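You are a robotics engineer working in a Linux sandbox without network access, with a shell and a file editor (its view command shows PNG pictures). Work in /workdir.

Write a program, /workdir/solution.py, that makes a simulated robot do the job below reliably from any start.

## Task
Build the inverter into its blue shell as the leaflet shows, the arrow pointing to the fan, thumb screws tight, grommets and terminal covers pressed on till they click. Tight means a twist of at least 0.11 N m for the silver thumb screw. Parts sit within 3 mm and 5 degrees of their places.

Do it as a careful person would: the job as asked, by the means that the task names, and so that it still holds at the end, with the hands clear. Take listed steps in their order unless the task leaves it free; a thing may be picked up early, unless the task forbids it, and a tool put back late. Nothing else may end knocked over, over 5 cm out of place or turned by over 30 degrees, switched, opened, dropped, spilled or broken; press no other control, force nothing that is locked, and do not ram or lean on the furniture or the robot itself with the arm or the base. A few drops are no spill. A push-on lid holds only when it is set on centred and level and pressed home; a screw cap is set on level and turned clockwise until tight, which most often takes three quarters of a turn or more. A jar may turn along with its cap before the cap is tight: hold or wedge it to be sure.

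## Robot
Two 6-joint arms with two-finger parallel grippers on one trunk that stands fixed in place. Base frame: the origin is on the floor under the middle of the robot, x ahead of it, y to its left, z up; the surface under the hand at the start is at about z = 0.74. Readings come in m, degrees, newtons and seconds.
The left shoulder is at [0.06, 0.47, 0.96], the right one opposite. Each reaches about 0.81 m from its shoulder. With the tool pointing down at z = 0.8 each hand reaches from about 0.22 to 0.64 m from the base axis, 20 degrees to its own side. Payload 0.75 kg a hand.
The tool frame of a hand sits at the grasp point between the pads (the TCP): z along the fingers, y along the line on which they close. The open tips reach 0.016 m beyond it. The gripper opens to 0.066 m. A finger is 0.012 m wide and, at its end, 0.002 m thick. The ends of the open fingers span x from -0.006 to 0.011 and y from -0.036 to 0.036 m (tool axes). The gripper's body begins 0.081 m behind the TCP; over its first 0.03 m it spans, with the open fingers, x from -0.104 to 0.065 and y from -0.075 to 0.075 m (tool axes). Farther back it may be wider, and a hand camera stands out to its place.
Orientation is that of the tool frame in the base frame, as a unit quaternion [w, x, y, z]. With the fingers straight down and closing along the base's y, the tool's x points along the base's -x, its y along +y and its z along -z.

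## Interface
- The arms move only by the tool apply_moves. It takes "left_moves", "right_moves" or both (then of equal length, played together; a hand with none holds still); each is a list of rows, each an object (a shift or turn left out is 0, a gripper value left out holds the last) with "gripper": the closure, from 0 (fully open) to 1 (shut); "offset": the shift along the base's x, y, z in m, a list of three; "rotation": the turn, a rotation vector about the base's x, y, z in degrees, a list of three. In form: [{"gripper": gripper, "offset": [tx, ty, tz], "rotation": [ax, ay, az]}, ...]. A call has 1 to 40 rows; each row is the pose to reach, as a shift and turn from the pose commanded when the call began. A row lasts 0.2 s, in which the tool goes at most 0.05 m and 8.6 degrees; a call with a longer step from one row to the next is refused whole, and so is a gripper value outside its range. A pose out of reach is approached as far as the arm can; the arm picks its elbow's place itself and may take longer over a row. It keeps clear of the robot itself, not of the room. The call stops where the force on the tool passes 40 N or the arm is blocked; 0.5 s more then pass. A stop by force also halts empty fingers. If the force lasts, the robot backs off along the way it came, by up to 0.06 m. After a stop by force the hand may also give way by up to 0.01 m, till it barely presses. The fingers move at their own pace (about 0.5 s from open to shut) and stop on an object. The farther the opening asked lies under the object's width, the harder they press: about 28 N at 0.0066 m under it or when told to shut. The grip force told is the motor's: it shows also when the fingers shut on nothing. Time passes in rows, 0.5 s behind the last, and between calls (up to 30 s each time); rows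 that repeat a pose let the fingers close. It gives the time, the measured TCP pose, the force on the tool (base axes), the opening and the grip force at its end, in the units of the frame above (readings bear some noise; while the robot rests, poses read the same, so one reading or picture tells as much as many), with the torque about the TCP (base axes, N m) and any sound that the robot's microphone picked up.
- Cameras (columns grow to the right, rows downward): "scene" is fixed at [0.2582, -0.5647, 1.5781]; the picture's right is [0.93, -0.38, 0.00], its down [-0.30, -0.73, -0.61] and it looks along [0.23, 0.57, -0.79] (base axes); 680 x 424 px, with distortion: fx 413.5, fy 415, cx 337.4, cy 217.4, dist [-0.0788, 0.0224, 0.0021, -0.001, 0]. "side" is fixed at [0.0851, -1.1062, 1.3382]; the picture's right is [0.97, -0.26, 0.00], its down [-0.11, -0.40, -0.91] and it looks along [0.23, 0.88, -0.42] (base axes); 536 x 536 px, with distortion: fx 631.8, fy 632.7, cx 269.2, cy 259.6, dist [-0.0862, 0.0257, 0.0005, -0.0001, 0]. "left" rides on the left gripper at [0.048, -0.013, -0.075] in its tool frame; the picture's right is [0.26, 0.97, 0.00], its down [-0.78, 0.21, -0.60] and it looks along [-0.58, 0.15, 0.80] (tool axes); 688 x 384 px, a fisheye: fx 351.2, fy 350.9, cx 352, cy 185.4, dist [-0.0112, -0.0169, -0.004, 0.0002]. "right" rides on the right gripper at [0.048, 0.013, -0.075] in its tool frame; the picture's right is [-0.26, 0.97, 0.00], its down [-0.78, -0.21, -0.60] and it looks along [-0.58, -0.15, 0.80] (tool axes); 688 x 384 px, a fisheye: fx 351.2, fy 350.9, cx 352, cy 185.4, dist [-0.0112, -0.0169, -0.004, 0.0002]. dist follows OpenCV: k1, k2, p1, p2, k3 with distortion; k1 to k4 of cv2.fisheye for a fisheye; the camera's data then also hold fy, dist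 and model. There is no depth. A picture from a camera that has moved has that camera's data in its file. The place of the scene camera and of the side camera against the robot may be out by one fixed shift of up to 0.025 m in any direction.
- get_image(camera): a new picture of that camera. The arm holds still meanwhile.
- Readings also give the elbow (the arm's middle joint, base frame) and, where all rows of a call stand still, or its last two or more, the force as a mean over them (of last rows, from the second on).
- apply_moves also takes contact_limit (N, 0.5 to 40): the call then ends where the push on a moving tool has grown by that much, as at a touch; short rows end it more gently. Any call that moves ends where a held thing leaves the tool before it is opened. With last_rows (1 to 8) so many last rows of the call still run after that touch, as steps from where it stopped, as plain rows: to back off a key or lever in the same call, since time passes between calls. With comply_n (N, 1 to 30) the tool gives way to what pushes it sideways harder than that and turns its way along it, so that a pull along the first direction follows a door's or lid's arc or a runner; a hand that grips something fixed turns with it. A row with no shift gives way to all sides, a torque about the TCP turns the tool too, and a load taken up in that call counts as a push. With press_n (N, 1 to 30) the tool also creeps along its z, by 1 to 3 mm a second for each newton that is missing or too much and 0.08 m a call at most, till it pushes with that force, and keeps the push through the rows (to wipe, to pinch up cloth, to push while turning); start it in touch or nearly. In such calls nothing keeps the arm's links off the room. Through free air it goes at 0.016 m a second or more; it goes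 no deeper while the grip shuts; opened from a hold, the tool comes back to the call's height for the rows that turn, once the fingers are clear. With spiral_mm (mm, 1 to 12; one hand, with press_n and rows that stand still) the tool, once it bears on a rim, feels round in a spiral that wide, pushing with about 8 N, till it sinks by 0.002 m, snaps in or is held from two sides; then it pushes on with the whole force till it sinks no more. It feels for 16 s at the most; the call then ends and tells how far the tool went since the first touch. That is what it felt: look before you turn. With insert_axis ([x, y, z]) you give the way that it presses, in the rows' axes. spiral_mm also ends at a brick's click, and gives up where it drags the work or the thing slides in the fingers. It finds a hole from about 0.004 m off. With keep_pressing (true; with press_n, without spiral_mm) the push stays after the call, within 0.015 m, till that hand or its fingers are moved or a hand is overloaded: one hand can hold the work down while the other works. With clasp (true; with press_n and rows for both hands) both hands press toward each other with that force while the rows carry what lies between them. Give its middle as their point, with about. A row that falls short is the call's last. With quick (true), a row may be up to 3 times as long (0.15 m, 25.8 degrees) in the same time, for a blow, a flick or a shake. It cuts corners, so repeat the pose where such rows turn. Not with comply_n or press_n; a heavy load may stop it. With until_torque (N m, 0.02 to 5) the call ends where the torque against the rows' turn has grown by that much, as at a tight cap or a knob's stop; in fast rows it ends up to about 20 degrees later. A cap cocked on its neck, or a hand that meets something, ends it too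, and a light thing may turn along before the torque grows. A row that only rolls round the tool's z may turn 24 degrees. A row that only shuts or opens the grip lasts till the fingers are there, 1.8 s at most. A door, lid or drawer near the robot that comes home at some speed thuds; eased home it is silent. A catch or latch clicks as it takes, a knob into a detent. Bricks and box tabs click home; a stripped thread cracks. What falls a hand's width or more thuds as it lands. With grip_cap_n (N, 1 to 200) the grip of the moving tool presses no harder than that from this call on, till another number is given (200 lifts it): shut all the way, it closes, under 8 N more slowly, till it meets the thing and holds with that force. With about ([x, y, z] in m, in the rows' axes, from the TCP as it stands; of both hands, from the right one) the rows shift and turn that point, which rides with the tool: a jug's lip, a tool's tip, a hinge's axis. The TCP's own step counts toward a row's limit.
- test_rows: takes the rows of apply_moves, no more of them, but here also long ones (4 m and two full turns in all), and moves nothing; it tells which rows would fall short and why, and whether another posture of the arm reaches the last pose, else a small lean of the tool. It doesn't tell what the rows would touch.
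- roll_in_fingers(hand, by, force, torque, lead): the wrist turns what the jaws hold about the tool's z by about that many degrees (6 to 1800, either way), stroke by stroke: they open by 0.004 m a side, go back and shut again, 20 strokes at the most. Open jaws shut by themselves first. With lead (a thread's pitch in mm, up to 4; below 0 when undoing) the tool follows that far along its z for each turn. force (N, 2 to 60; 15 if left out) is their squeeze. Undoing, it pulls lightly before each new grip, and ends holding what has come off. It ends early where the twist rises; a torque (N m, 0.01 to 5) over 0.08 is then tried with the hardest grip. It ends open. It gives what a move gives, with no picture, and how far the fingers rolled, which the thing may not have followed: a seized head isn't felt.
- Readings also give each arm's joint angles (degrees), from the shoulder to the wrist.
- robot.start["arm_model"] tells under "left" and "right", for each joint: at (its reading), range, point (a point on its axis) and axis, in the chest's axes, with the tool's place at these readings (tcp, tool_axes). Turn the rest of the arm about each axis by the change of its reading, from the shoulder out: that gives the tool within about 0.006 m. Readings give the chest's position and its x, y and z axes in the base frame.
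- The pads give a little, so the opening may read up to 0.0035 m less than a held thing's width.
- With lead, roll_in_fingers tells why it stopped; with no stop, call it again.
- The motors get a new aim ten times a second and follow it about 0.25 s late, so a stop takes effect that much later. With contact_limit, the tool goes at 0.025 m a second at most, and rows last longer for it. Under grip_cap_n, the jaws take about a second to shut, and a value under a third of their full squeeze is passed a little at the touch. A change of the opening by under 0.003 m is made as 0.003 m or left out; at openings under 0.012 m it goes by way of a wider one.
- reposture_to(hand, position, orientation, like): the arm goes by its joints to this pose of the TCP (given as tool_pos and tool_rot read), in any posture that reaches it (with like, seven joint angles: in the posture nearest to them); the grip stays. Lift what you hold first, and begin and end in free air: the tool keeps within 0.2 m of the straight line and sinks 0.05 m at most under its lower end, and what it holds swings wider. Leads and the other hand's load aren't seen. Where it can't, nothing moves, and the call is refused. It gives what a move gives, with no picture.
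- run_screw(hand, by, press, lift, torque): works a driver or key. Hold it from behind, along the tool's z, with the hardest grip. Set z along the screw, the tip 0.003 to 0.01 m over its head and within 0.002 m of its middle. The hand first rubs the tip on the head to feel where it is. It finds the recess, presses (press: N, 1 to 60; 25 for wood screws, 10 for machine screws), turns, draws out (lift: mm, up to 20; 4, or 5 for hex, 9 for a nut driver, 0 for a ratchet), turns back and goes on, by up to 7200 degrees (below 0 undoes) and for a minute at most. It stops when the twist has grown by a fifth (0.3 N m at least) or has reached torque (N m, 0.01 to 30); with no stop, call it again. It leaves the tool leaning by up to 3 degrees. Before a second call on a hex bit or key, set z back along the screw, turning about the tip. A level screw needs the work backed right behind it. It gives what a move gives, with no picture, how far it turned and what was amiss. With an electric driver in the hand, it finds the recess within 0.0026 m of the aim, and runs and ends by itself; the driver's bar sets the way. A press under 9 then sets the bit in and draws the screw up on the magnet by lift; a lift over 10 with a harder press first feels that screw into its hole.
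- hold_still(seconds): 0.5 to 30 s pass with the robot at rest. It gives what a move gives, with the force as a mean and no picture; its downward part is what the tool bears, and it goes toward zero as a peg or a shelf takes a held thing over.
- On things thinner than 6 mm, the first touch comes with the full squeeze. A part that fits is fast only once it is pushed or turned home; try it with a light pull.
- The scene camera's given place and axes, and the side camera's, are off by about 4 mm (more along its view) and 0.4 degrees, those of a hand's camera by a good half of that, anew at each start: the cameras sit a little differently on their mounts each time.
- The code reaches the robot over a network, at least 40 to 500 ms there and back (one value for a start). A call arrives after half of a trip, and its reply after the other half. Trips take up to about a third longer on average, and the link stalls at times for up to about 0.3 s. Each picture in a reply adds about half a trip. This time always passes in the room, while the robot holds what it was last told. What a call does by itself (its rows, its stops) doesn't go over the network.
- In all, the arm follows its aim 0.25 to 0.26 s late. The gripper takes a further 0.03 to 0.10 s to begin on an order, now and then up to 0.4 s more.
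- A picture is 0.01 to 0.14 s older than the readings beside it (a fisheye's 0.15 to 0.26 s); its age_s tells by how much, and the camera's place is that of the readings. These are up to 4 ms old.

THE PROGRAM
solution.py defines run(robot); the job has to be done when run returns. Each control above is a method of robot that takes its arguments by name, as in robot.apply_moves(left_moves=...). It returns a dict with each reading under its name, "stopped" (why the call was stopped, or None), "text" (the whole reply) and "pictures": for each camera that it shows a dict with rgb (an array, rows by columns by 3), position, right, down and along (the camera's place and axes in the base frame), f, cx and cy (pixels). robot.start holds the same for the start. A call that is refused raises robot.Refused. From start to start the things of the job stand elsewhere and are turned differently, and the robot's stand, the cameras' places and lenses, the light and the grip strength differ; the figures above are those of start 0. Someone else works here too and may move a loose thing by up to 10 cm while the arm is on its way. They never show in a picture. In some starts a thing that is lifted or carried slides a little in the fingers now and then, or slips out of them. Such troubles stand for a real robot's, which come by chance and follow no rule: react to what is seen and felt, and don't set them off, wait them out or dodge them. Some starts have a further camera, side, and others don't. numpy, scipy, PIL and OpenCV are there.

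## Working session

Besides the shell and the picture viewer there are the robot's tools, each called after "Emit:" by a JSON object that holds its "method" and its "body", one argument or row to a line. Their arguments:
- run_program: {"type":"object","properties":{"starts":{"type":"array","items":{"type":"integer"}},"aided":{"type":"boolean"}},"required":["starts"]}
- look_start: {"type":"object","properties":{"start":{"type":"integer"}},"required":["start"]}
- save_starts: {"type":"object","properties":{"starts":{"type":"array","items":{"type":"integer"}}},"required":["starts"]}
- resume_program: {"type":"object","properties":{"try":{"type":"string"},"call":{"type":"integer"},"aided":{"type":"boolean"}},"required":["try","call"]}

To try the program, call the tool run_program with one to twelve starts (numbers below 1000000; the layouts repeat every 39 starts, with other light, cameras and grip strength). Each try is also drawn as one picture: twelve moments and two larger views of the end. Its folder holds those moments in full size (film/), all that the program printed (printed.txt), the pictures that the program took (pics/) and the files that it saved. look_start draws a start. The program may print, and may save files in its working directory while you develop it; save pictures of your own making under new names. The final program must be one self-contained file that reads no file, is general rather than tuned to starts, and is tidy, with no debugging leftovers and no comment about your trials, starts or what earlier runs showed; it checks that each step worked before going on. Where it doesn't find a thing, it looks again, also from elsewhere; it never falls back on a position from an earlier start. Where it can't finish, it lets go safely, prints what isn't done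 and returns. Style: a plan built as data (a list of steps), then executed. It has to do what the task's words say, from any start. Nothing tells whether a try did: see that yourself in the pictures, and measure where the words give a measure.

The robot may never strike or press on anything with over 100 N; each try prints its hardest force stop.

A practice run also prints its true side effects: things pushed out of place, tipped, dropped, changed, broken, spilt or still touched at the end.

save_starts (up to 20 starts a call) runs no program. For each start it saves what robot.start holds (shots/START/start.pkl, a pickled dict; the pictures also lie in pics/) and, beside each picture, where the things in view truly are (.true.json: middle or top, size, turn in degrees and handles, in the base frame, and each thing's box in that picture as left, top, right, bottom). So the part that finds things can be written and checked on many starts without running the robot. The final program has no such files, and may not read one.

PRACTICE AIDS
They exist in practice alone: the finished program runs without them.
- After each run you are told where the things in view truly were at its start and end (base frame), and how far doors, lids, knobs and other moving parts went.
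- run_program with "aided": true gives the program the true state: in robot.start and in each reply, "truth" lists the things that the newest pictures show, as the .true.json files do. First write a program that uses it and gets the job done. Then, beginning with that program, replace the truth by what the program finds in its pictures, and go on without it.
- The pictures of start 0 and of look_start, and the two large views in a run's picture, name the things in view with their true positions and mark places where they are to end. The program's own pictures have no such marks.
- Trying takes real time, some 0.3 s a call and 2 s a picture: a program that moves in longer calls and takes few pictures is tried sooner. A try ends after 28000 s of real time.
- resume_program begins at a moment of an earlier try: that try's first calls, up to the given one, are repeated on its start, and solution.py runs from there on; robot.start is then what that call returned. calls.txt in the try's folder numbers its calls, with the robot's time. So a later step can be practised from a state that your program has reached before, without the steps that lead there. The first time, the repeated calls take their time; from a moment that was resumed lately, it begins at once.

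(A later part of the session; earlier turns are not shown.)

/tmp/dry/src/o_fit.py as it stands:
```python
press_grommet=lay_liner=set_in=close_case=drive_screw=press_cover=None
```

```bash
cd /workdir && cat src/n_skill.py
```

```text
# ---------------------------------------------------------------- picking up and putting down

TIPS = pose(PINCH) @ turn(X, 180)
SHORT = 0.0025  # how far above an entry a part is lined up


def sight(cell, arm, thing):
    """Observe a thing that ought to be in view, and give it up for lost if it is not."""
    view = cell.observe(arm, thing)
    glinting = thing.kind is SCREW and thing.rest and thing.rest.lying and Chart(thing.pose[:3, 3], 0.005, MM).share([view], "silver").mean() > 0.5
    if not (glinting or set(cell.riders(thing)) & set(view.fits)):
        thing.lose()
        raise Trouble("the %s is not where it was" % thing.name)


def close_in(cell, leg):
    """Bring the open fingers round a thing and shut them."""
    arm, thing, grasp = leg.arm, leg.thing, leg.grasp
    thing.respin(inv(thing.pose) @ leg.pick if thing.kind.sides > 1 else np.eye(4))

    def goal(short):
        return thing.pose @ grasp.T @ shift(z=-short)

    planned = goal(0)
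    cell.attempt = arm, planned
    cell.travel(arm, goal(0.04), grasp.opening)
    for short, pace in ((0.015, 0.025), (0, 0.006)):
        sight(cell, arm, thing)
        if max(np.divide(gap_between(planned, goal(0)), (0.012, 14))) > 1:
            raise Trouble("the %s lies otherwise than it seemed" % thing.name)
        arm.glide(goal(short), pace=pace, free=short > 0)
    near = arm.settle(goal(0) @ TIPS, TIPS, (1.0, 1.0, 0.6 if grasp.width < 2 or thing.kind is PAD else 0.8, 1.5, 1.5, 1.5), tries=8) < 7
    if near:
        arm.grip(0)
    if not (near and holds(arm, grasp)):
        arm.grip(grasp.opening)
        arm.draw_back(0.04)
        thing.loosen(thing.play())
        raise Trouble("the fingers did not shut on the %s as they should" % thing.name)


def holds(arm, grasp):
    return min(grasp.width - 2, 0.85 * grasp.width - 1) < arm.gap < grasp.width + 1.2 if grasp.width else arm.gap > 2


def grasped(leg):
    """A part's pose in the tool frame once the fingers have shut on it and drawn it between them."""
    pinch = leg.grasp.T @ pose(PINCH)
    slid = twist(inv(leg.thing.pose @ pinch) @ leg.arm.tool.pose @ pose(PINCH)) * (1, 0, 1, 0, 1, 0)
    return pose(PINCH) @ inv(untwist(slid)) @ inv(pinch)


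def pick(cell, leg):
    """Take hold of a thing and lift it."""
    close_in(cell, leg)
    arm, thing, held = leg.arm, leg.thing, grasped(leg)
    spread = doubt([2, 0.4, 2], [1, 1.2, 1]) if thing.kind is SCREW else doubt([1.2, 0.4, 1.2], [1.5, 3, 1.5])
    thing.put(arm.tool, held, carried(inv(held) @ pose(PINCH), spread))
    arm.load, arm.leg, arm.busy, thing.haunts = thing, leg, True, [thing.middle]
    arm.glide(pose(thing.kind.rise * Z if thing.rest else 0.03 * thing.pose[:3, 2]) @ arm.tool.pose, pace=0.012, free=False)
    if thing.kind.small:
        arm.draw_back(0.02)
    check_load(cell, arm)


def check_load(cell, arm, *doubted, alone=False):
    """Observe, and make sure that the hand still holds its part. The liner is too thin to show in the fingers' gap."""
    thing = arm.load
    view = cell.observe(arm, *doubted, only=[thing] * alone)
    gone = thing.kind is LINER and thing not in view.fits and np.percentile(Chart(thing.middle, 0.025, MM).share([view], "pale"), 80) < 0.4
    if gone or not holds(arm, arm.leg.grasp):
        arm.drop()
        raise Trouble("the %s has left the fingers" % thing.name)
    return view


class Berth:
    """A held part and the place that it is going to. The z of `upright`, in the part's frame, is the way out of that place."""

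    def __init__(self, cell, leg):
        self.cell, self.arm, self.thing, self.site, self.lean = cell, leg.arm, leg.thing, leg.site, np.eye(4)
        self.host, self.entry, self.place, self.opening = leg.site.host, leg.site.entry, leg.place, leg.grasp.opening
        self.leg, self.clicked = leg, False
        self.upright = pose(R=(self.host.pose @ self.place)[:3, :3].T) if leg.site.rest and leg.site.rest.lying else np.eye(4)

    @property
    def lead(self):
        return self.thing.T @ self.upright @ self.entry.lead

    @property
    def target(self):
        return self.host.pose @ self.place @ self.upright

    @property
    def axis(self):
        return self.target[:3, 2]

    @property
    def off(self):
        """The part's twist from its place."""
        return twist(inv(self.target @ self.lean) @ self.thing.pose @ self.upright)

    def goal(self, height):
        """The tool's pose with the part that far out of its place."""
        return self.target @ shift(z=height) @ self.lean @ inv(self.thing.T @ self.upright)

    def look(self):
        """Measure the load, and what is round it unless that would upset the aim at a hole."""
        return check_load(self.cell, self.arm, self.cell.one(LOWER), alone=self.entry.hole is not None)

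    def approach(self):
        self.cell.attempt = self.arm, self.goal(0)
        self.cell.travel(self.arm, self.goal(self.entry.heights[0] + self.entry.hover))
        case = self.cell.one(LOWER)
        miss = check_load(self.cell, self.arm, case).missed.get(case)
        if self.site.seat is not None and miss and miss.seen > 100 and miss.cover < 0.22:
            raise Trouble("the case is not where it was")

    def find_hole(self, view):
        """The pose of the mouth of the entry's hole, if that shows in a picture."""
        fit = fit_shape(view, self.entry.hole, self.host.pose @ self.place, doubt([2, 2, 0.01], 0.01), (10, 6, 4, 2, 2))
        return fit.T @ pose(self.entry.hole.middle) if fit.cover > 0.7 else None

    def touch_down(self):
        """Stand the part's tip beside the entry's hole, which tells how far it stands out of the fingers."""
        arm, belief, hole = self.arm, self.cell.belief, self.entry.hole
        top = (hole.middle - self.entry.lead[:3, 3])[2] if hole else self.entry.heights[0]
        self.lean = pose(0.006 * self.place[0, :3])
        arm.glide(self.goal(top + 0.005), pace=0.012)
        last = np.inf
        for height in top + np.arange(1, -10, -2) * MM:
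            arm.glide(self.goal(height), pace=0.003, free=False)
            sunk, last = last - self.off[2], self.off[2]
            if last > height + 0.003 and sunk < 0.0008:
                slope = self.thing.slope(self.host)[2:3]
                belief.learn(slope, slope @ belief.P @ slope.T + (0.2 * MM) ** 2, [top - last], 0)
                arm.glide(self.goal(top + 0.008), pace=0.004, free=False)
                return
        raise Trouble("the %s meets nothing where it should" % self.thing.name)

    def aim(self):
        """Look at the entry's hole from where the hand does not hide it, and move the place to where it shows."""
        arm, thing = self.arm, self.thing
        over = self.goal(self.entry.heights[0] + 0.014)
        round_it = apply(self.host.pose @ self.place, self.entry.hole.rim * (2, 2, 1))

        def shows(T):
            camera = inv(T @ arm.camera.T)
            return in_sight(last, apply(camera, round_it), [(last.fingers, camera @ T), (thing.shape, camera @ T @ thing.T)]).all()

        last, steps = arm.view, sorted(itertools.product(np.arange(-24, 25, 4) * MM, repeat=2), key=norm)
        arm.glide(next(filter(shows, (pose((*step, 0)) @ over for step in steps)), over), pace=0.012)
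        view = check_load(self.cell, arm, self.cell.one(LOWER))
        if thing not in view.fits or angle_between((arm.leg.grasp.T @ thing.T)[:3, 2], Z) > 8:
            raise Trouble("the %s has turned in the fingers" % thing.name)
        mouth = self.find_hole(view)
        if mouth is None:
            raise Trouble("the hole for the %s is not to be seen" % thing.name)
        if self.site.seat is not None:
            bore = find_bore(view, mouth, (self.host.pose @ self.site.seat)[:3, 3])
            mouth = mouth @ pose(bore * min(1.0, 0.5 + 0.3 * MM / (norm(bore) + 1e-6)))
        self.place = inv(self.host.pose) @ mouth @ pose(-self.entry.hole.middle)

    def enter(self, height):
        """Line the part up over a height at which it may catch, and take it a little way past."""
        arm = self.arm
        arm.glide(self.goal(height + 0.006), pace=0.012, free=height == self.entry.heights[0])
        if self.off[2] > height + 0.016:
            self.back_out()
            raise Trouble("something is in the way of the %s" % self.thing.name)
        for _ in range(1 + (self.site.entry is not FLAT_ENTRY)):
            self.look()
            arm.settle(self.goal(height) @ self.lead, self.lead, self.entry.slack, SHORT)
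        arm.advance(self.lead, min(SHORT + 0.003, self.off[2] + 0.001))

    def rub(self, force, reach):
        self.arm.rub(self.goal(self.off[2] - 0.0015), self.lead, force, reach * MM)

    def sink(self, depth):
        """Ease the part down to a height, rubbing it free where it catches. Tells whether it got there."""
        rubs, stride = 0, 0.003
        for _ in range(15):
            height = max(depth, self.off[2] - stride)
            if self.off[2] > max(depth, 0) + 0.001:
                self.arm.glide(self.goal(height), pace=0.003, free=False)
            if height > depth and self.off[2] < height + stride / 2:
                stride = 0.008
                continue
            if height == depth or rubs % 2:
                self.look()
            if self.off[2] < max(depth, 0) + (0.0012 + 0.0004 * min(rubs, 3) if self.entry.rubs else 0.0035):
                return True
            if rubs == len(self.entry.rubs):
                break
            self.rub(*self.entry.rubs[rubs])
            rubs, stride = rubs + 1, 0.004
        return False

    def back_out(self):
        self.arm.glide(self.goal(self.entry.heights[0] + 0.012), pace=0.006, free=False)

    def work_in(self, depth):
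        """Take the part past each height at which it may catch, and down to a depth.

        The tip of a small part is hidden from the camera, so it is also tried to either side along the fingers' faces.
        """
        heights = self.entry.heights
        for aside in (0, 1.1, -1.1, 0, 2.2, -2.2) if self.thing.kind.small else (0, 0, 0):
            self.lean = shift(y=aside * MM)
            if self.entry.hole:
                self.aim()
            for height, stop in zip(heights, [h + 0.006 for h in heights[1:]] + [depth]):
                self.enter(height)
                if not self.sink(stop):
                    break
            else:
                return
            self.back_out()
        raise Trouble("the %s does not go in" % self.thing.name)

    def insert(self, depth=-0.001):
        self.approach()
        self.work_in(depth)

    def release(self, opening=None):
        """Open the fingers, and take the part to stay where it is, or to drop flat if it leans."""
        arm, thing, rest = self.arm, self.thing, self.site.rest
        arm.relax()
        arm.grip(opening or self.opening)
        arm.unload()
        if rest:
            thing.lie(self.host.pose @ self.place, rest, *((3, 5) if self.host is self.cell.bench else (1, 1)))
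        else:
            off = self.off * ((0, 0, self.off[2] > 0, 0, 0, 0) if thing.kind.small else (0.5, 0.5, 0, 0, 0, 0.5))
            thing.put(self.host, self.place @ untwist(off * (self.lean[2, 2] == 1)), 0)
            thing.loosen(thing.play())
        thing.rest, thing.seat, self.lean = rest, self.site.seat, np.eye(4)
        self.cell.one(LOWER).loosen(self.cell.one(LOWER).leeway([0.7, 0.7, 0], [0, 0, 0.4]))

    def let_go(self, opening=None):
        self.release(opening)
        self.arm.draw_back(0.035)

    def seen(self):
        """Whether the part shows about where it was let go, from here or else from other sides."""
        cell, thing = self.cell, self.thing
        view = cell.observe(self.arm, thing)
        for astray in (0, 1):
            if thing not in view.fits:
                thing.loosen(astray * thing.leeway([3, 3, 5], 5))
                view = cell.look_at(thing.middle, 0.14 + 0.8 * thing.shape.radius, thing, unlike=view)
        return thing in view.fits

    def confirm(self):
        if not self.seen():
            self.thing.lose()
            raise Trouble("the %s is not to be seen in its place" % self.thing.name)

    @property
    def home(self):
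        """Whether the part is believed to sit in its place."""
        if self.thing.kind.small:
            return abs(self.off[2]) < (0.003 if self.thing.kind is SCREW else 0.0013)
        return norm(self.off[:3] * (1, 1, 0.8)) < 0.0028 and np.degrees(norm(self.off[3:])) < 4.5


def anchored(leg):
    """The leg with its place told in the frame of the site's host, so that it follows what is learnt of the host."""
    return leg._replace(place=inv(leg.site.host.pose) @ leg.place)


def put_down(cell, leg):
    """Leave a held part at a site where it rests. One that may roll is looked for anew."""
    berth = Berth(cell, leg)
    berth.insert()
    berth.let_go()
    if leg.site.rest.lying or not berth.seen():
        leg.thing.lose()
        if not seek(cell, leg.thing):
            raise Trouble("the %s is nowhere to be seen" % leg.thing.name)


def shift_part(cell, leg):
    leg = anchored(leg)
    pick(cell, leg)
    put_down(cell, leg)


def fetch(cell, step):
    """Get a part for a step into the hand that can build it in, by way of other sites if need be. Returns the last leg."""
    parts, host, case = loose(cell, step.kind), cell.one(step.host), cell.one(LOWER)
    for _ in range(8):
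        sites = resting_sites(cell, parts)
        goals = [Site(host.pose @ (seat if host is case else inv(host.seat) @ seat), np.inf, host, step.entry, None, seat)
                 for seat in free_seats(cell, step)]
        prices = np.r_[np.full(len(sites), np.inf), finishing(cell, step, np.array([goal.T for goal in goals]))]
        _, legs = Relay(cell, parts, sites + goals, step.slants).way(prices)
        if not legs:
            if not (step.kind.small and any(set_aside(cell, part, case.pose[None], True) for part in parts)):
                break
        elif len(legs) == 1:
            leg = anchored(legs[0])
            pick(cell, leg)
            return leg
        elif blocking := [t for t in strewn(cell) if step.kind is UPPER and under(t.middle[None], legs[0].place[None], 0.025).any()]:
            if not set_aside(cell, blocking[0], np.array([case.pose, legs[0].place])):
                break
        else:
            shift_part(cell, legs[0])
            parts = [legs[0].thing]
    raise NoWay("there is no way to bring the %s" % step.kind.name)


def rough_grasps(cell, thing):
    """The best few rough grasps on a thing that lies on its side where no proper grasp can be had."""
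    if not (thing.rest and thing.rest.lying) or np.isfinite(Relay(cell, [thing], []).holds(vetted=True)).any():
        return []
    costs = Relay(cell, [thing], [], grasps=thing.kind.rough_grasps).holds(vetted=True).min(axis=0)
    return [thing.kind.rough_grasps[k] for k in np.argsort(costs)[:8] if np.isfinite(costs[k])]


def set_aside(cell, thing, sweep, roughly=False):
    """Take a small part out of the way of the case, best to where both hands reach it. Tells whether there was a way."""
    sites = [site for site in resting_sites(cell, [thing]) if not roughly or site.rest.lying]
    grasps = rough_grasps(cell, thing) if roughly else thing.kind.grasps
    if not (sites and grasps):
        return False
    points, proper = np.array([site.T[:3, 3] for site in sites]), Relay(cell, [thing], sites)
    reach = np.minimum(np.minimum.reduceat(proper.cost.min(axis=2), proper.first)[1:], 3).sum(axis=1) / 2
    prices = proper.fees[1:] + np.where([site.host is cell.bench for site in sites], 3 + reach + under(points, sweep, 0.07).any(axis=0), 0)
    prices[in_the_way(cell, points, sweep).any(axis=0)] = np.inf
    _, legs = (Relay(cell, [thing], sites, grasps=grasps) if roughly else proper).way(prices)
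    if legs:
        shift_part(cell, legs[0])
    return bool(legs) or not roughly and set_aside(cell, thing, sweep, True)


def locate_case(cell):
    """Look at the whole case. Its edges alone do not tell if it has shifted far along itself."""
    case = cell.one(LOWER)
    view, riders = cell.look_at(case.middle, 0.25, case), cell.riders(case)
    rests = [case.rest._replace(T=turn(Z, heading(case.pose[:3, 0]) + angle), turns=1) for angle in range(-24, 25, 6)]
    if found := match([view], joined(riders), rests, case.middle, cell.scenery(riders)[:-1]):
        old, new = (fit_shape(view, case.shape, T, doubt([6, 6, 0.3], [0.15, 0.15, 5]), (20, 14, 10, 6, 4, 2, 2)) for T in (case.pose, found.T))
        if new.cover > old.cover and max(np.divide(gap_between(new.T, case.pose), (0.006, 5))) > 1:
            case.lie(levelled(new.T), case.rest, 3, 3)
            cell.measure_in(view, riders, [case])
    if not set(riders) & set(view.fits):
        case.lose()
        raise Trouble("the case is not where it was")


def slide(cell, move):
    """Drag the case along the bench."""
    arm, case = move.leg.arm, move.leg.thing
    close_in(cell, move.leg)
    try:
        for stop in [*move.sweep[3:-2:3], move.leg.place, move.leg.place]:
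            if max(np.divide(gap_between(case.pose, stop), (0.005, 4))) > 1:
                hold = inv(case.pose) @ arm.tool.pose
                pull = arm.yielding(3.5 * unit((stop @ hold - arm.tool.pose)[:3, 3]), PINCH)
                arm.play([aim + pull for aim in arm.aims_for(arm.line(stop @ hold, 0.012))[:-1]])
                arm.relax()
                case.lie(levelled(arm.tool.pose @ inv(hold)), case.rest, 3, 3)
                cell.observe(arm, case)
    finally:
        arm.grip(move.leg.grasp.opening)
        case.loosen(case.leeway([1.5, 1.5, 0], [0, 0, 1]))
        arm.draw_back(0.05)
    locate_case(cell)


def stand_case(cell, stances, steps):
    """Move the case, as far as that helps, to where the hands reach what comes next. Small parts are kept clear of it."""
    case, stuck, trifles = cell.one(LOWER), [], 0
    for _ in range(20):
        move = stances.move(steps, stuck)
        trifles += bool(move and strides(case.pose, move.leg.place) < 0.15)
        if trifles > 2 and move and strides(case.pose, move.leg.place) < 0.15:
            move = None
        sweep = move.sweep if move else case.pose[None]
        later = [t for t in strewn(cell) if move or t.kind is not steps[0].kind]
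        blocking = [t for t in later if t not in stuck and in_the_way(cell, t.middle[None], sweep).any()]
        if blocking:
            stuck += [] if set_aside(cell, blocking[0], sweep) else blocking[:1]
        elif move is None:
            return
        elif move.leg.site.entry:
            shift_part(cell, move.leg)
        else:
            slide(cell, move)
```

```bash
cd /workdir && cat src/o_fit.py src/p_plan.py src/q_run.py
```

```text
# ---------------------------------------------------------------- building parts in

LINER_LEAN = shift(y=-0.034) @ turn(X, 6) @ shift(y=0.034)  # leaves room for a finger between the liner and the wall
GRIP_PUSH, POKE_PUSH = 25, 60  # N, as asked for; a part slips in the fingers beyond the first
LID_HOLE = Face(2.6, 0, hole=True)
HEAD = shift(z=0.01) @ turn(X, 180)
STROKE, LAST_STROKE = 280, 100  # degrees
FIRM, TIGHT = 0.05, 0.125  # N m: the rise of the twist that ends a stroke, and what a screw must bear
PITCH = 0.5 * MM


def set_in(berth):
    berth.insert()
    berth.let_go()


def slide_in(berth):
    """There is little room for the fingers to open beside the board."""
    berth.insert()
    berth.let_go(berth.leg.grasp.width + 8)


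def check_fit(berth):
    """A part that does not sit right counts as loose again."""
    berth.confirm()
    if not berth.home:
        berth.thing.seat = None
        raise Trouble("the %s does not sit right" % berth.thing.name)


def lay_liner(berth):
    berth.lean = LINER_LEAN
    berth.approach()
    berth.enter(berth.entry.heights[0])
    berth.arm.glide(berth.goal(0), pace=0.003, free=False)
    berth.rub(1, 2)
    berth.let_go(5)


def check_liner(berth):
    berth.cell.look_at(berth.thing.middle, 0.2, berth.thing)
    berth.confirm()
    berth.thing.watched = False


def lid_offsets(cell):
    """How far the upper shell's holes lie off their posts at two opposite corners, in the case's axes."""
    case, offsets = cell.one(LOWER), []
    for a in (1, -1):
        for b in (a, -a, a):
            post = shift(a * 0.101, b * 0.0375, 0.0609)
            with suppress(Blind):
                view = cell.look_at((case.pose @ post)[:3, 3], 0.14, cell.one(UPPER))
                fit = fit_shape(view, LID_HOLE, case.pose @ post, doubt([2, 2, 0.01], 0.01), (10, 6, 4, 2, 2))
                if fit.cover > 0.7:
                    offsets.append(-find_bore(view, fit.T, (case.pose @ post)[:3, 3]))
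                    break
        else:
            raise Trouble("the upper shell's holes are not to be seen")
    return np.array(offsets)


def true_lid(berth):
    """Shift the upper shell until its holes are over the posts. From here on, both shells are measured as one."""
    cell, lid, case = berth.cell, berth.thing, berth.cell.one(LOWER)
    check_fit(berth)
    for allowed in (0.7, 0.8, 1.0, 1.2, 1.6):
        offsets = lid_offsets(cell)
        off = np.r_[offsets.mean(axis=0), 0, 0, (offsets[0] - offsets[1])[1] / 0.202]
        lid.put(case, untwist(off) @ berth.place, doubt([0.3, 0.3, 0.2], [0.3, 0.1, 0.15]))
        if np.linalg.norm(offsets, axis=1).max() < allowed * MM:
            break
        arm, grasp = berth.arm, berth.leg.grasp
        close_in(cell, berth.leg._replace(pick=lid.pose))
        try:
            lid.T = untwist(off) @ berth.place
            arm.settle(case.pose @ shift(z=0.001) @ berth.place, grasped(berth.leg), (0.3, 0.3, 1.0, 1.5, 0.4, 0.2), tries=12)
            arm.relax()
        finally:
            arm.grip(grasp.opening)
            arm.draw_back(0.035)
            lid.put(case, berth.place, lid.play())
    else:
        lid.seat = None
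        raise Trouble("the upper shell's holes are off the posts")
    lid.put(case, lid.T, doubt(0, 0))
    case.shape = joined([case, lid])
    for thing in cell.riders(cell.one(BOARD)) + [lid]:
        thing.watched = False


# ---- push fits

def steadying(berth, T, gap):
    """The cost of each grasp by which the other hand may hold the case by its fins. A push from above needs none."""
    cell, case = berth.cell, berth.cell.one(LOWER)
    if berth.axis[2] > 0.9:
        return np.zeros(1)
    scenery = cell.scenery() + [(shape, T) for shape, _ in hand(gap)]
    costs = reach_costs(cell, FIN_GRASPS, case.pose)[cell.arms.index(berth.arm.partner)]
    return np.array([cost + crowding(grasp, case.pose, scenery) if cost < NEVER else np.inf for grasp, cost in zip(FIN_GRASPS, costs)])


@contextmanager
def steadied(berth, T, gap):
    """Have the other hand hold the case if a push from the tool pose T would slide it. Yields how to brace it."""
    cell, helper, case, costs = berth.cell, berth.arm.partner, berth.cell.one(LOWER), steadying(berth, T, gap)
    if berth.axis[2] > 0.9:
        yield lambda force: None
        return
    if np.isinf(costs.min()):
        raise Trouble("the %s hand cannot hold the case" % helper.side)
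    grasp = FIN_GRASPS[costs.argmin()]
    close_in(cell, Leg(case, helper, grasp, case.pose, None, None))
    try:
        hold = helper.lead(helper.q, 0)
        yield lambda force: helper.play([hold + helper.yielding(0.8 * force * berth.axis - min(force, 10) * Z, PINCH)] * 2)
    finally:
        helper.relax()
        helper.grip(grasp.opening)
        helper.draw_back(0.04)


def press(berth, home, point, most, brace, highest=np.inf):
    """Push a point of the tool towards where it is in the pose `home`, harder and harder, until the part clicks.

    Tells whether it got below the height `highest`; if a light push does not do that, no harder one is tried.
    A part that gets far beyond its place has missed it.
    """
    arm, axis, lowest = berth.arm, berth.axis, -0.011

    def height():
        return axis @ (apply(arm.tool.pose, point) - apply(home, point))

    def push(force, rows):
        aim = arm.lead(arm.reach(pose(height() * axis) @ home), 0) + arm.yielding(-force * axis, point)
        arm.play(aim + arm.tremor(pose(point), 0.5 * MM, rows))

    with suppress(Stopped):
        for force in (8, *range(15, most + 1, 5)):
            brace(force)
            push(force, 4)
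            astray = height() < lowest or force > 8 and height() > highest
            if arm.clicked or arm.partner.clicked or astray or norm(arm.force) > 35:
                break
        for share in (0.5, 0):
            push(share * force, 0)
            brace(share * force)
    berth.clicked = arm.clicked or arm.partner.clicked
    return berth.clicked or lowest < height() < highest


def push_on(berth):
    """Line a part up, and push it on as far as the grip can."""
    mouth = berth.entry.heights[0]
    berth.approach()
    if berth.axis[2] > 0.9:
        berth.touch_down()
    berth.arm.clicked = berth.arm.partner.clicked = False
    with steadied(berth, berth.goal(0), berth.opening) as brace:
        for _ in range(2):
            berth.work_in(mouth - 0.0034)
            if press(berth, berth.goal(0), berth.lead[:3, 3], GRIP_PUSH, brace, mouth - MM):
                berth.release()
                break
            berth.back_out()
        else:
            raise Trouble("the %s does not go in" % berth.thing.name)
    berth.arm.draw_back(0.035)


def poke(berth):
    """Press on a part's end with the shut fingertips."""
    cell, thing = berth.cell, berth.thing
    places, ways = thing.kind.alike(berth.place), thing.kind.pokes
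    costs = reach_costs(cell, ways, berth.host.pose @ places)
    costs[:, 1 - cell.arms.index(berth.arm)] += 1 if berth.axis[2] > 0.9 else np.inf
    vetted = set()
    while (best := np.unravel_index(costs.argmin(), costs.shape)) not in vetted:
        vetted.add(best)
        at, way = berth.host.pose @ places[best[0]], ways[best[2]]
        costs[best] += crowding(way, at, cell.scenery([thing]), 0.02 * berth.axis)
        costs[best] += steadying(berth, at @ way.T, 0).min() / 2 if np.isfinite(costs[best]) else 0
    k, side, way = best
    arm, home = cell.arms[side], places[k] @ ways[way].T
    spot = inv(ways[way].T) @ shift(z=thing.kind.shape.high[2])

    def goal(short):
        return pose((berth.off[2] + short) * berth.axis) @ berth.host.pose @ home

    berth.arm, arm.busy = arm, True
    cell.travel(arm, goal(0.012) @ shift(z=-0.02), 0)
    with steadied(berth, goal(0), 0) as brace:
        sight(cell, arm, thing)
        arm.glide(goal(0.006), pace=0.012)
        cell.observe(arm, thing)
        arm.settle(goal(0) @ spot, spot, (1, 1, 1.2, 3, 3, 9), SHORT, tries=5)
        arm.advance(spot, SHORT + MM)
        press(berth, berth.host.pose @ home, spot[:3, 3], POKE_PUSH, brace)
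        arm.glide(pose(0.015 * berth.axis) @ arm.tool.pose, pace=0.006, free=False)
    thing.loosen(doubt([0, 0, 4], 0))
    arm.spoilt += [] if berth.clicked else [goal(0)]
    arm.unload()
    arm.draw_back(0.03)
    arm.grip(30)


def press_home(berth):
    """A part is home once it has clicked, or if three of the hardest pushes have left it in its place."""
    for _ in range(3):
        if not berth.clicked:
            poke(berth)
    if berth.clicked:
        berth.thing.put(berth.host, berth.place, doubt(0.3, [1, 1, 0]))
    berth.confirm()
    if not (berth.clicked or berth.home):
        raise Trouble("the %s has not clicked" % berth.thing.name)


# ---- screws

def wind(arm, angle):
    """Turn what the fingers hold clockwise, pressing down lightly. Tells whether it grew firm on the way."""
    start = arm.lead(arm.q, 0) + arm.yielding(-2 * Z, PINCH)
    arm.play([start])
    with suppress(Stopped):
        arm.play([start + arm.clockwise * angle] * 3, until_torque=FIRM)
    arm.relax()
    return not arm.aim_known


def bears_twist(arm):
    """Have the wrist try what the fingers hold with the full twist. Tells whether it stood that."""
    arm.read(arm.robot.roll_in_fingers(hand=arm.side, by=120, force=30, torque=TIGHT, lead=PITCH / MM))
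    arm.lose_aim()
    return "rose to the torque" in arm.reply["text"]


def take_head(berth, angle):
    """Wind the open hand back for a stroke, centre it on the screw and shut it. Returns how far it may turn."""
    arm = berth.arm
    arm.regain_aim()
    arm.play([np.r_[arm.aim[:5], -arm.chain.sense * angle / 2]] * 2)
    berth.cell.observe(arm)
    arm.settle(twirl(berth, arm.tool.pose) @ HEAD, HEAD, (0.7, 0.8, 0.8, 1.2, 1.2, 10), tries=6)
    arm.grip(0)
    if not holds(arm, TWIRL):
        raise Trouble("the fingers did not shut on the thumb screw")
    return angle / 2 - arm.chain.sense * arm.q[5]


def twirl(berth, like):
    """The tool's pose on the head of a screw in its post, turned about the vertical like another pose."""
    return pose(berth.thing.pose[:3, 3]) @ turn(Z, heading(like[:3, 0])) @ TWIRL.T


def stand_screw(berth):
    """Put a screw into its post, down to the thread."""
    berth.approach()
    berth.touch_down()
    berth.work_in(0.004)
    berth.let_go()


def tighten(berth):
    """Turn a screw, stroke by stroke, until it feels firm and then bears the full twist."""
    cell, screw, firm = berth.cell, berth.thing, False
    poses = spins(pose(screw.pose[:3, 3]), 6) @ TWIRL.T @ shift(z=-0.035)
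    costs = np.array([np.minimum(effort(arm, poses), NEVER) + np.isnan(arm.joints_for_all(poses)[:, 0]) for arm in cell.arms])
    side, k = np.unravel_index(costs.argmin(), costs.shape)
    arm = berth.arm = cell.arms[side]
    over = arm.reach(poses[k])
    cell.travel(arm, arm.pose_at(np.r_[over[:5], -arm.chain.sense * STROKE / 2]), TWIRL.opening)
    for short in (0.014, 0.002):
        view = cell.observe(arm, screw)
        if screw not in view.fits and berth.find_hole(view) is not None:
            screw.lose()
            raise Trouble("the thumb screw is not in its hole")
        arm.glide(twirl(berth, arm.tool.pose) @ shift(z=-short), pace=0.006)
    try:
        for _ in range(18):
            angle = take_head(berth, LAST_STROKE if firm else STROKE)
            if firm and bears_twist(arm):
                return
            firm = not firm and wind(arm, angle)
            arm.grip(TWIRL.opening)
            screw.T = screw.T @ shift(z=-np.clip(berth.off[2], 0, PITCH * angle / 360))
            screw.loosen(doubt([0.25, 0.25, 0.15], 0))
    finally:
        arm.grip(TWIRL.opening)
        arm.draw_back(0.035)
    raise Trouble("the thumb screw does not get tight")


# ---------------------------------------------------------------- the job

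@dataclass(eq=False)
class Step:
    """Fill each of the `seats` (poses in the lower shell's frame) with a part of a kind.

    `put` gets the held part into its seat; `secure` makes it fast and checks it.
    `host` is the part that it fits to; `slants` limits the grasp's tilt; `steadied` asks for the other hand on the case;
    `finish` is a grasp that has to be within reach in the seat afterwards.
    """
    text: str
    kind: Kind
    seats: list
    entry: Entry
    put: callable
    secure: callable
    host: Kind = LOWER
    slants: tuple = (-90, 90)
    steadied: bool = False
    finish: Grasp = None

    @cached_property
    def fitting(self):
        """For each seat: the part's poses in it and the grasps that have room there, with the cost of their crowding."""
        ways = {id(seat): [(at, k, crowding(grasp, roomy(self.kind, at), built_before(self.kind), self.kind.rise * at[:3, 2]))
                           for at in self.kind.alike(seat)[:self.kind.sides:1 + self.kind.small] for k, grasp in enumerate(self.kind.grasps)
                           if self.slants[0] <= slant(grasp) <= self.slants[1] and (at @ grasp.T)[2, 2] < -0.35] for seat in self.seats}
        return {key: [way for way in found if np.isfinite(way[2])] for key, found in ways.items()}


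BOARD_SEAT = shift(z=0.0068)
FAN_SEAT, OUTLET_SEAT = shift(-0.1124, 0, 0.003) @ turn(Z, -90), shift(0.1124, 0, 0.003) @ turn(Z, 90)
END_ENTRY = Entry((0.0266,), 0.04, np.eye(4), (0.35, 0.7, 1.2, 1.5, 0.6, 0.8))
COVER_ENTRY = Entry((0.017,), 0.025, shift(z=-0.0095), (0.4, 0.4, 1.2, 1.5, 1.5, 9))
PLAN = [
    Step("press the grommets into the flanges", GROMMET, [shift(a * 0.07, b * 0.061, 0.0128) for a, b in CORNERS],
         Entry((0.0084,), 0.03, shift(z=-0.0127), (0.5, 0.5, 1.2, 2, 2, 9)), push_on, press_home, slants=(-30, 30)),
    Step("lay the liner in the lower shell", LINER, [shift(z=0.003)],
         Entry((0.008,), 0.06, np.eye(4), (0.6, 0.8, 1.2, 1.5, 1, 0.8)), lay_liner, check_liner),
    Step("set the circuit board on the liner", BOARD, [BOARD_SEAT],
         Entry((0.023, 0.003), 0.045, np.eye(4), (0.5, 0.7, 1.2, 1, 0.6, 0.5)), set_in, check_fit),
    Step("lay the thermal pad on the heat sink", PAD, [BOARD_SEAT @ shift(-0.022, 0.0298, 0.049)],
         Entry((0.0,), 0.03, np.eye(4), (0.7, 0.6, 1.2, 2, 1.5, 1.2)), set_in, check_fit, host=BOARD),
    Step("slide the fan end in at the arrow's head", FAN, [FAN_SEAT], END_ENTRY, slide_in, check_fit),
    Step("slide the outlet end in", OUTLET, [OUTLET_SEAT], END_ENTRY, slide_in, check_fit),
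    Step("put the upper shell on", UPPER, [UPPER_SEAT],
         Entry((0.029, 0), 0.03, np.eye(4), (0.45, 0.35, 1.2, 1, 0.5, 0.25)), set_in, true_lid),
    Step("screw the thumb screws tight", SCREW, [UPPER_SEAT @ shift(a * 0.101, b * 0.0375, 0.0385) for a, b in CORNERS],
         screw_entry(9.9, 2.6, 8.7), stand_screw, tighten, slants=(0, 55), finish=TWIRL),
] + [
    Step("press the %s on" % kind.name, kind, [FAN_SEAT @ shift(x, -0.0185, 0.042) @ turn(X, 90)], COVER_ENTRY, push_on, press_home,
         host=FAN, steadied=True) for kind, x in ((RED_COVER, 0.0271), (BLACK_COVER, -0.0271))
]


def put_back(cell, arm):
    """Put down the part that a hand holds at the easiest site, or else where it was taken from."""
    leg, thing = arm.leg, arm.load
    relay = Relay(cell, [thing], resting_sites(cell, [thing], at_once=True), grasps=[leg.grasp._replace(T=inv(thing.T))])
    origin = Site(leg.pick, 0, cell.bench, RACK_ENTRY, thing.rest or thing.kind.rests[0])
    for way in itertools.chain(relay.outlets(arm), [leg._replace(site=origin, place=leg.pick)]):
        with suppress(Trouble):
            put_down(cell, anchored(way))
        if arm.load is None:
            return
    arm.drop()


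def clear_away(cell):
    """Get both hands empty and out of the way, as far as that can be done."""
    for arm in cell.arms:
        with suppress(Trouble, cell.robot.Refused):
            if arm.load:
                put_back(cell, arm)
        with suppress(Trouble, cell.robot.Refused):
            arm.busy = arm.load is not None
            cell.park(arm)


def find_lost(cell, step, sought):
    """Look for all that is lost; for what the step can do without, only once."""
    for thing in cell.things:
        needed = thing.kind in (step.kind, LOWER) or (thing.kind, step.kind) == (STRIP, SCREW)
        if thing.lost and thing.kind not in HOLDERS and (needed or thing not in sought) and not seek(cell, thing):
            sought.append(thing)
            if needed:
                raise Trouble("the %s is nowhere to be seen" % thing.name)


def carry_out(cell, stances, steps):
    """Do the first of the steps. After a trouble the hands are cleared and the rest of the step is planned anew."""
    step, case, berth, troubles, sought = steps[0], cell.one(LOWER), None, 0, []
    while berth or free_seats(cell, step):
        try:
            if troubles and not case.lost:
                with suppress(Trouble):
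                    locate_case(cell)
            find_lost(cell, step, sought)
            if berth is None or berth.thing.seat is None:
                stand_case(cell, stances, steps)
                berth = Berth(cell, fetch(cell, step))
                step.put(berth)
            step.secure(berth)
            berth = None
        except (Trouble, cell.robot.Refused) as trouble:
            troubles += 1
            if troubles > 5 + len(step.seats):
                raise
            print("Trying again to %s: %s." % (step.text, trouble))
            if isinstance(trouble, NoWay):
                stances.barred.append((step, case.pose))
            elif cell.attempt:
                cell.attempt[0].spoilt.append(cell.attempt[1])
            clear_away(cell)
            cell.attempt = None
    for arm in cell.arms:
        arm.spoilt.clear()


def run(robot):
    cell, steps = Cell(robot), list(PLAN)
    try:
        calibrate(cell)
        survey(cell)
        stances = Stances(cell)
        while steps:
            carry_out(cell, stances, steps)
            print("Done:", steps.pop(0).text)
    except (Trouble, robot.Refused) as trouble:
        print("Giving up: %s." % trouble)
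    clear_away(cell)
    for step in steps:
        print("Not done:", step.text)
```

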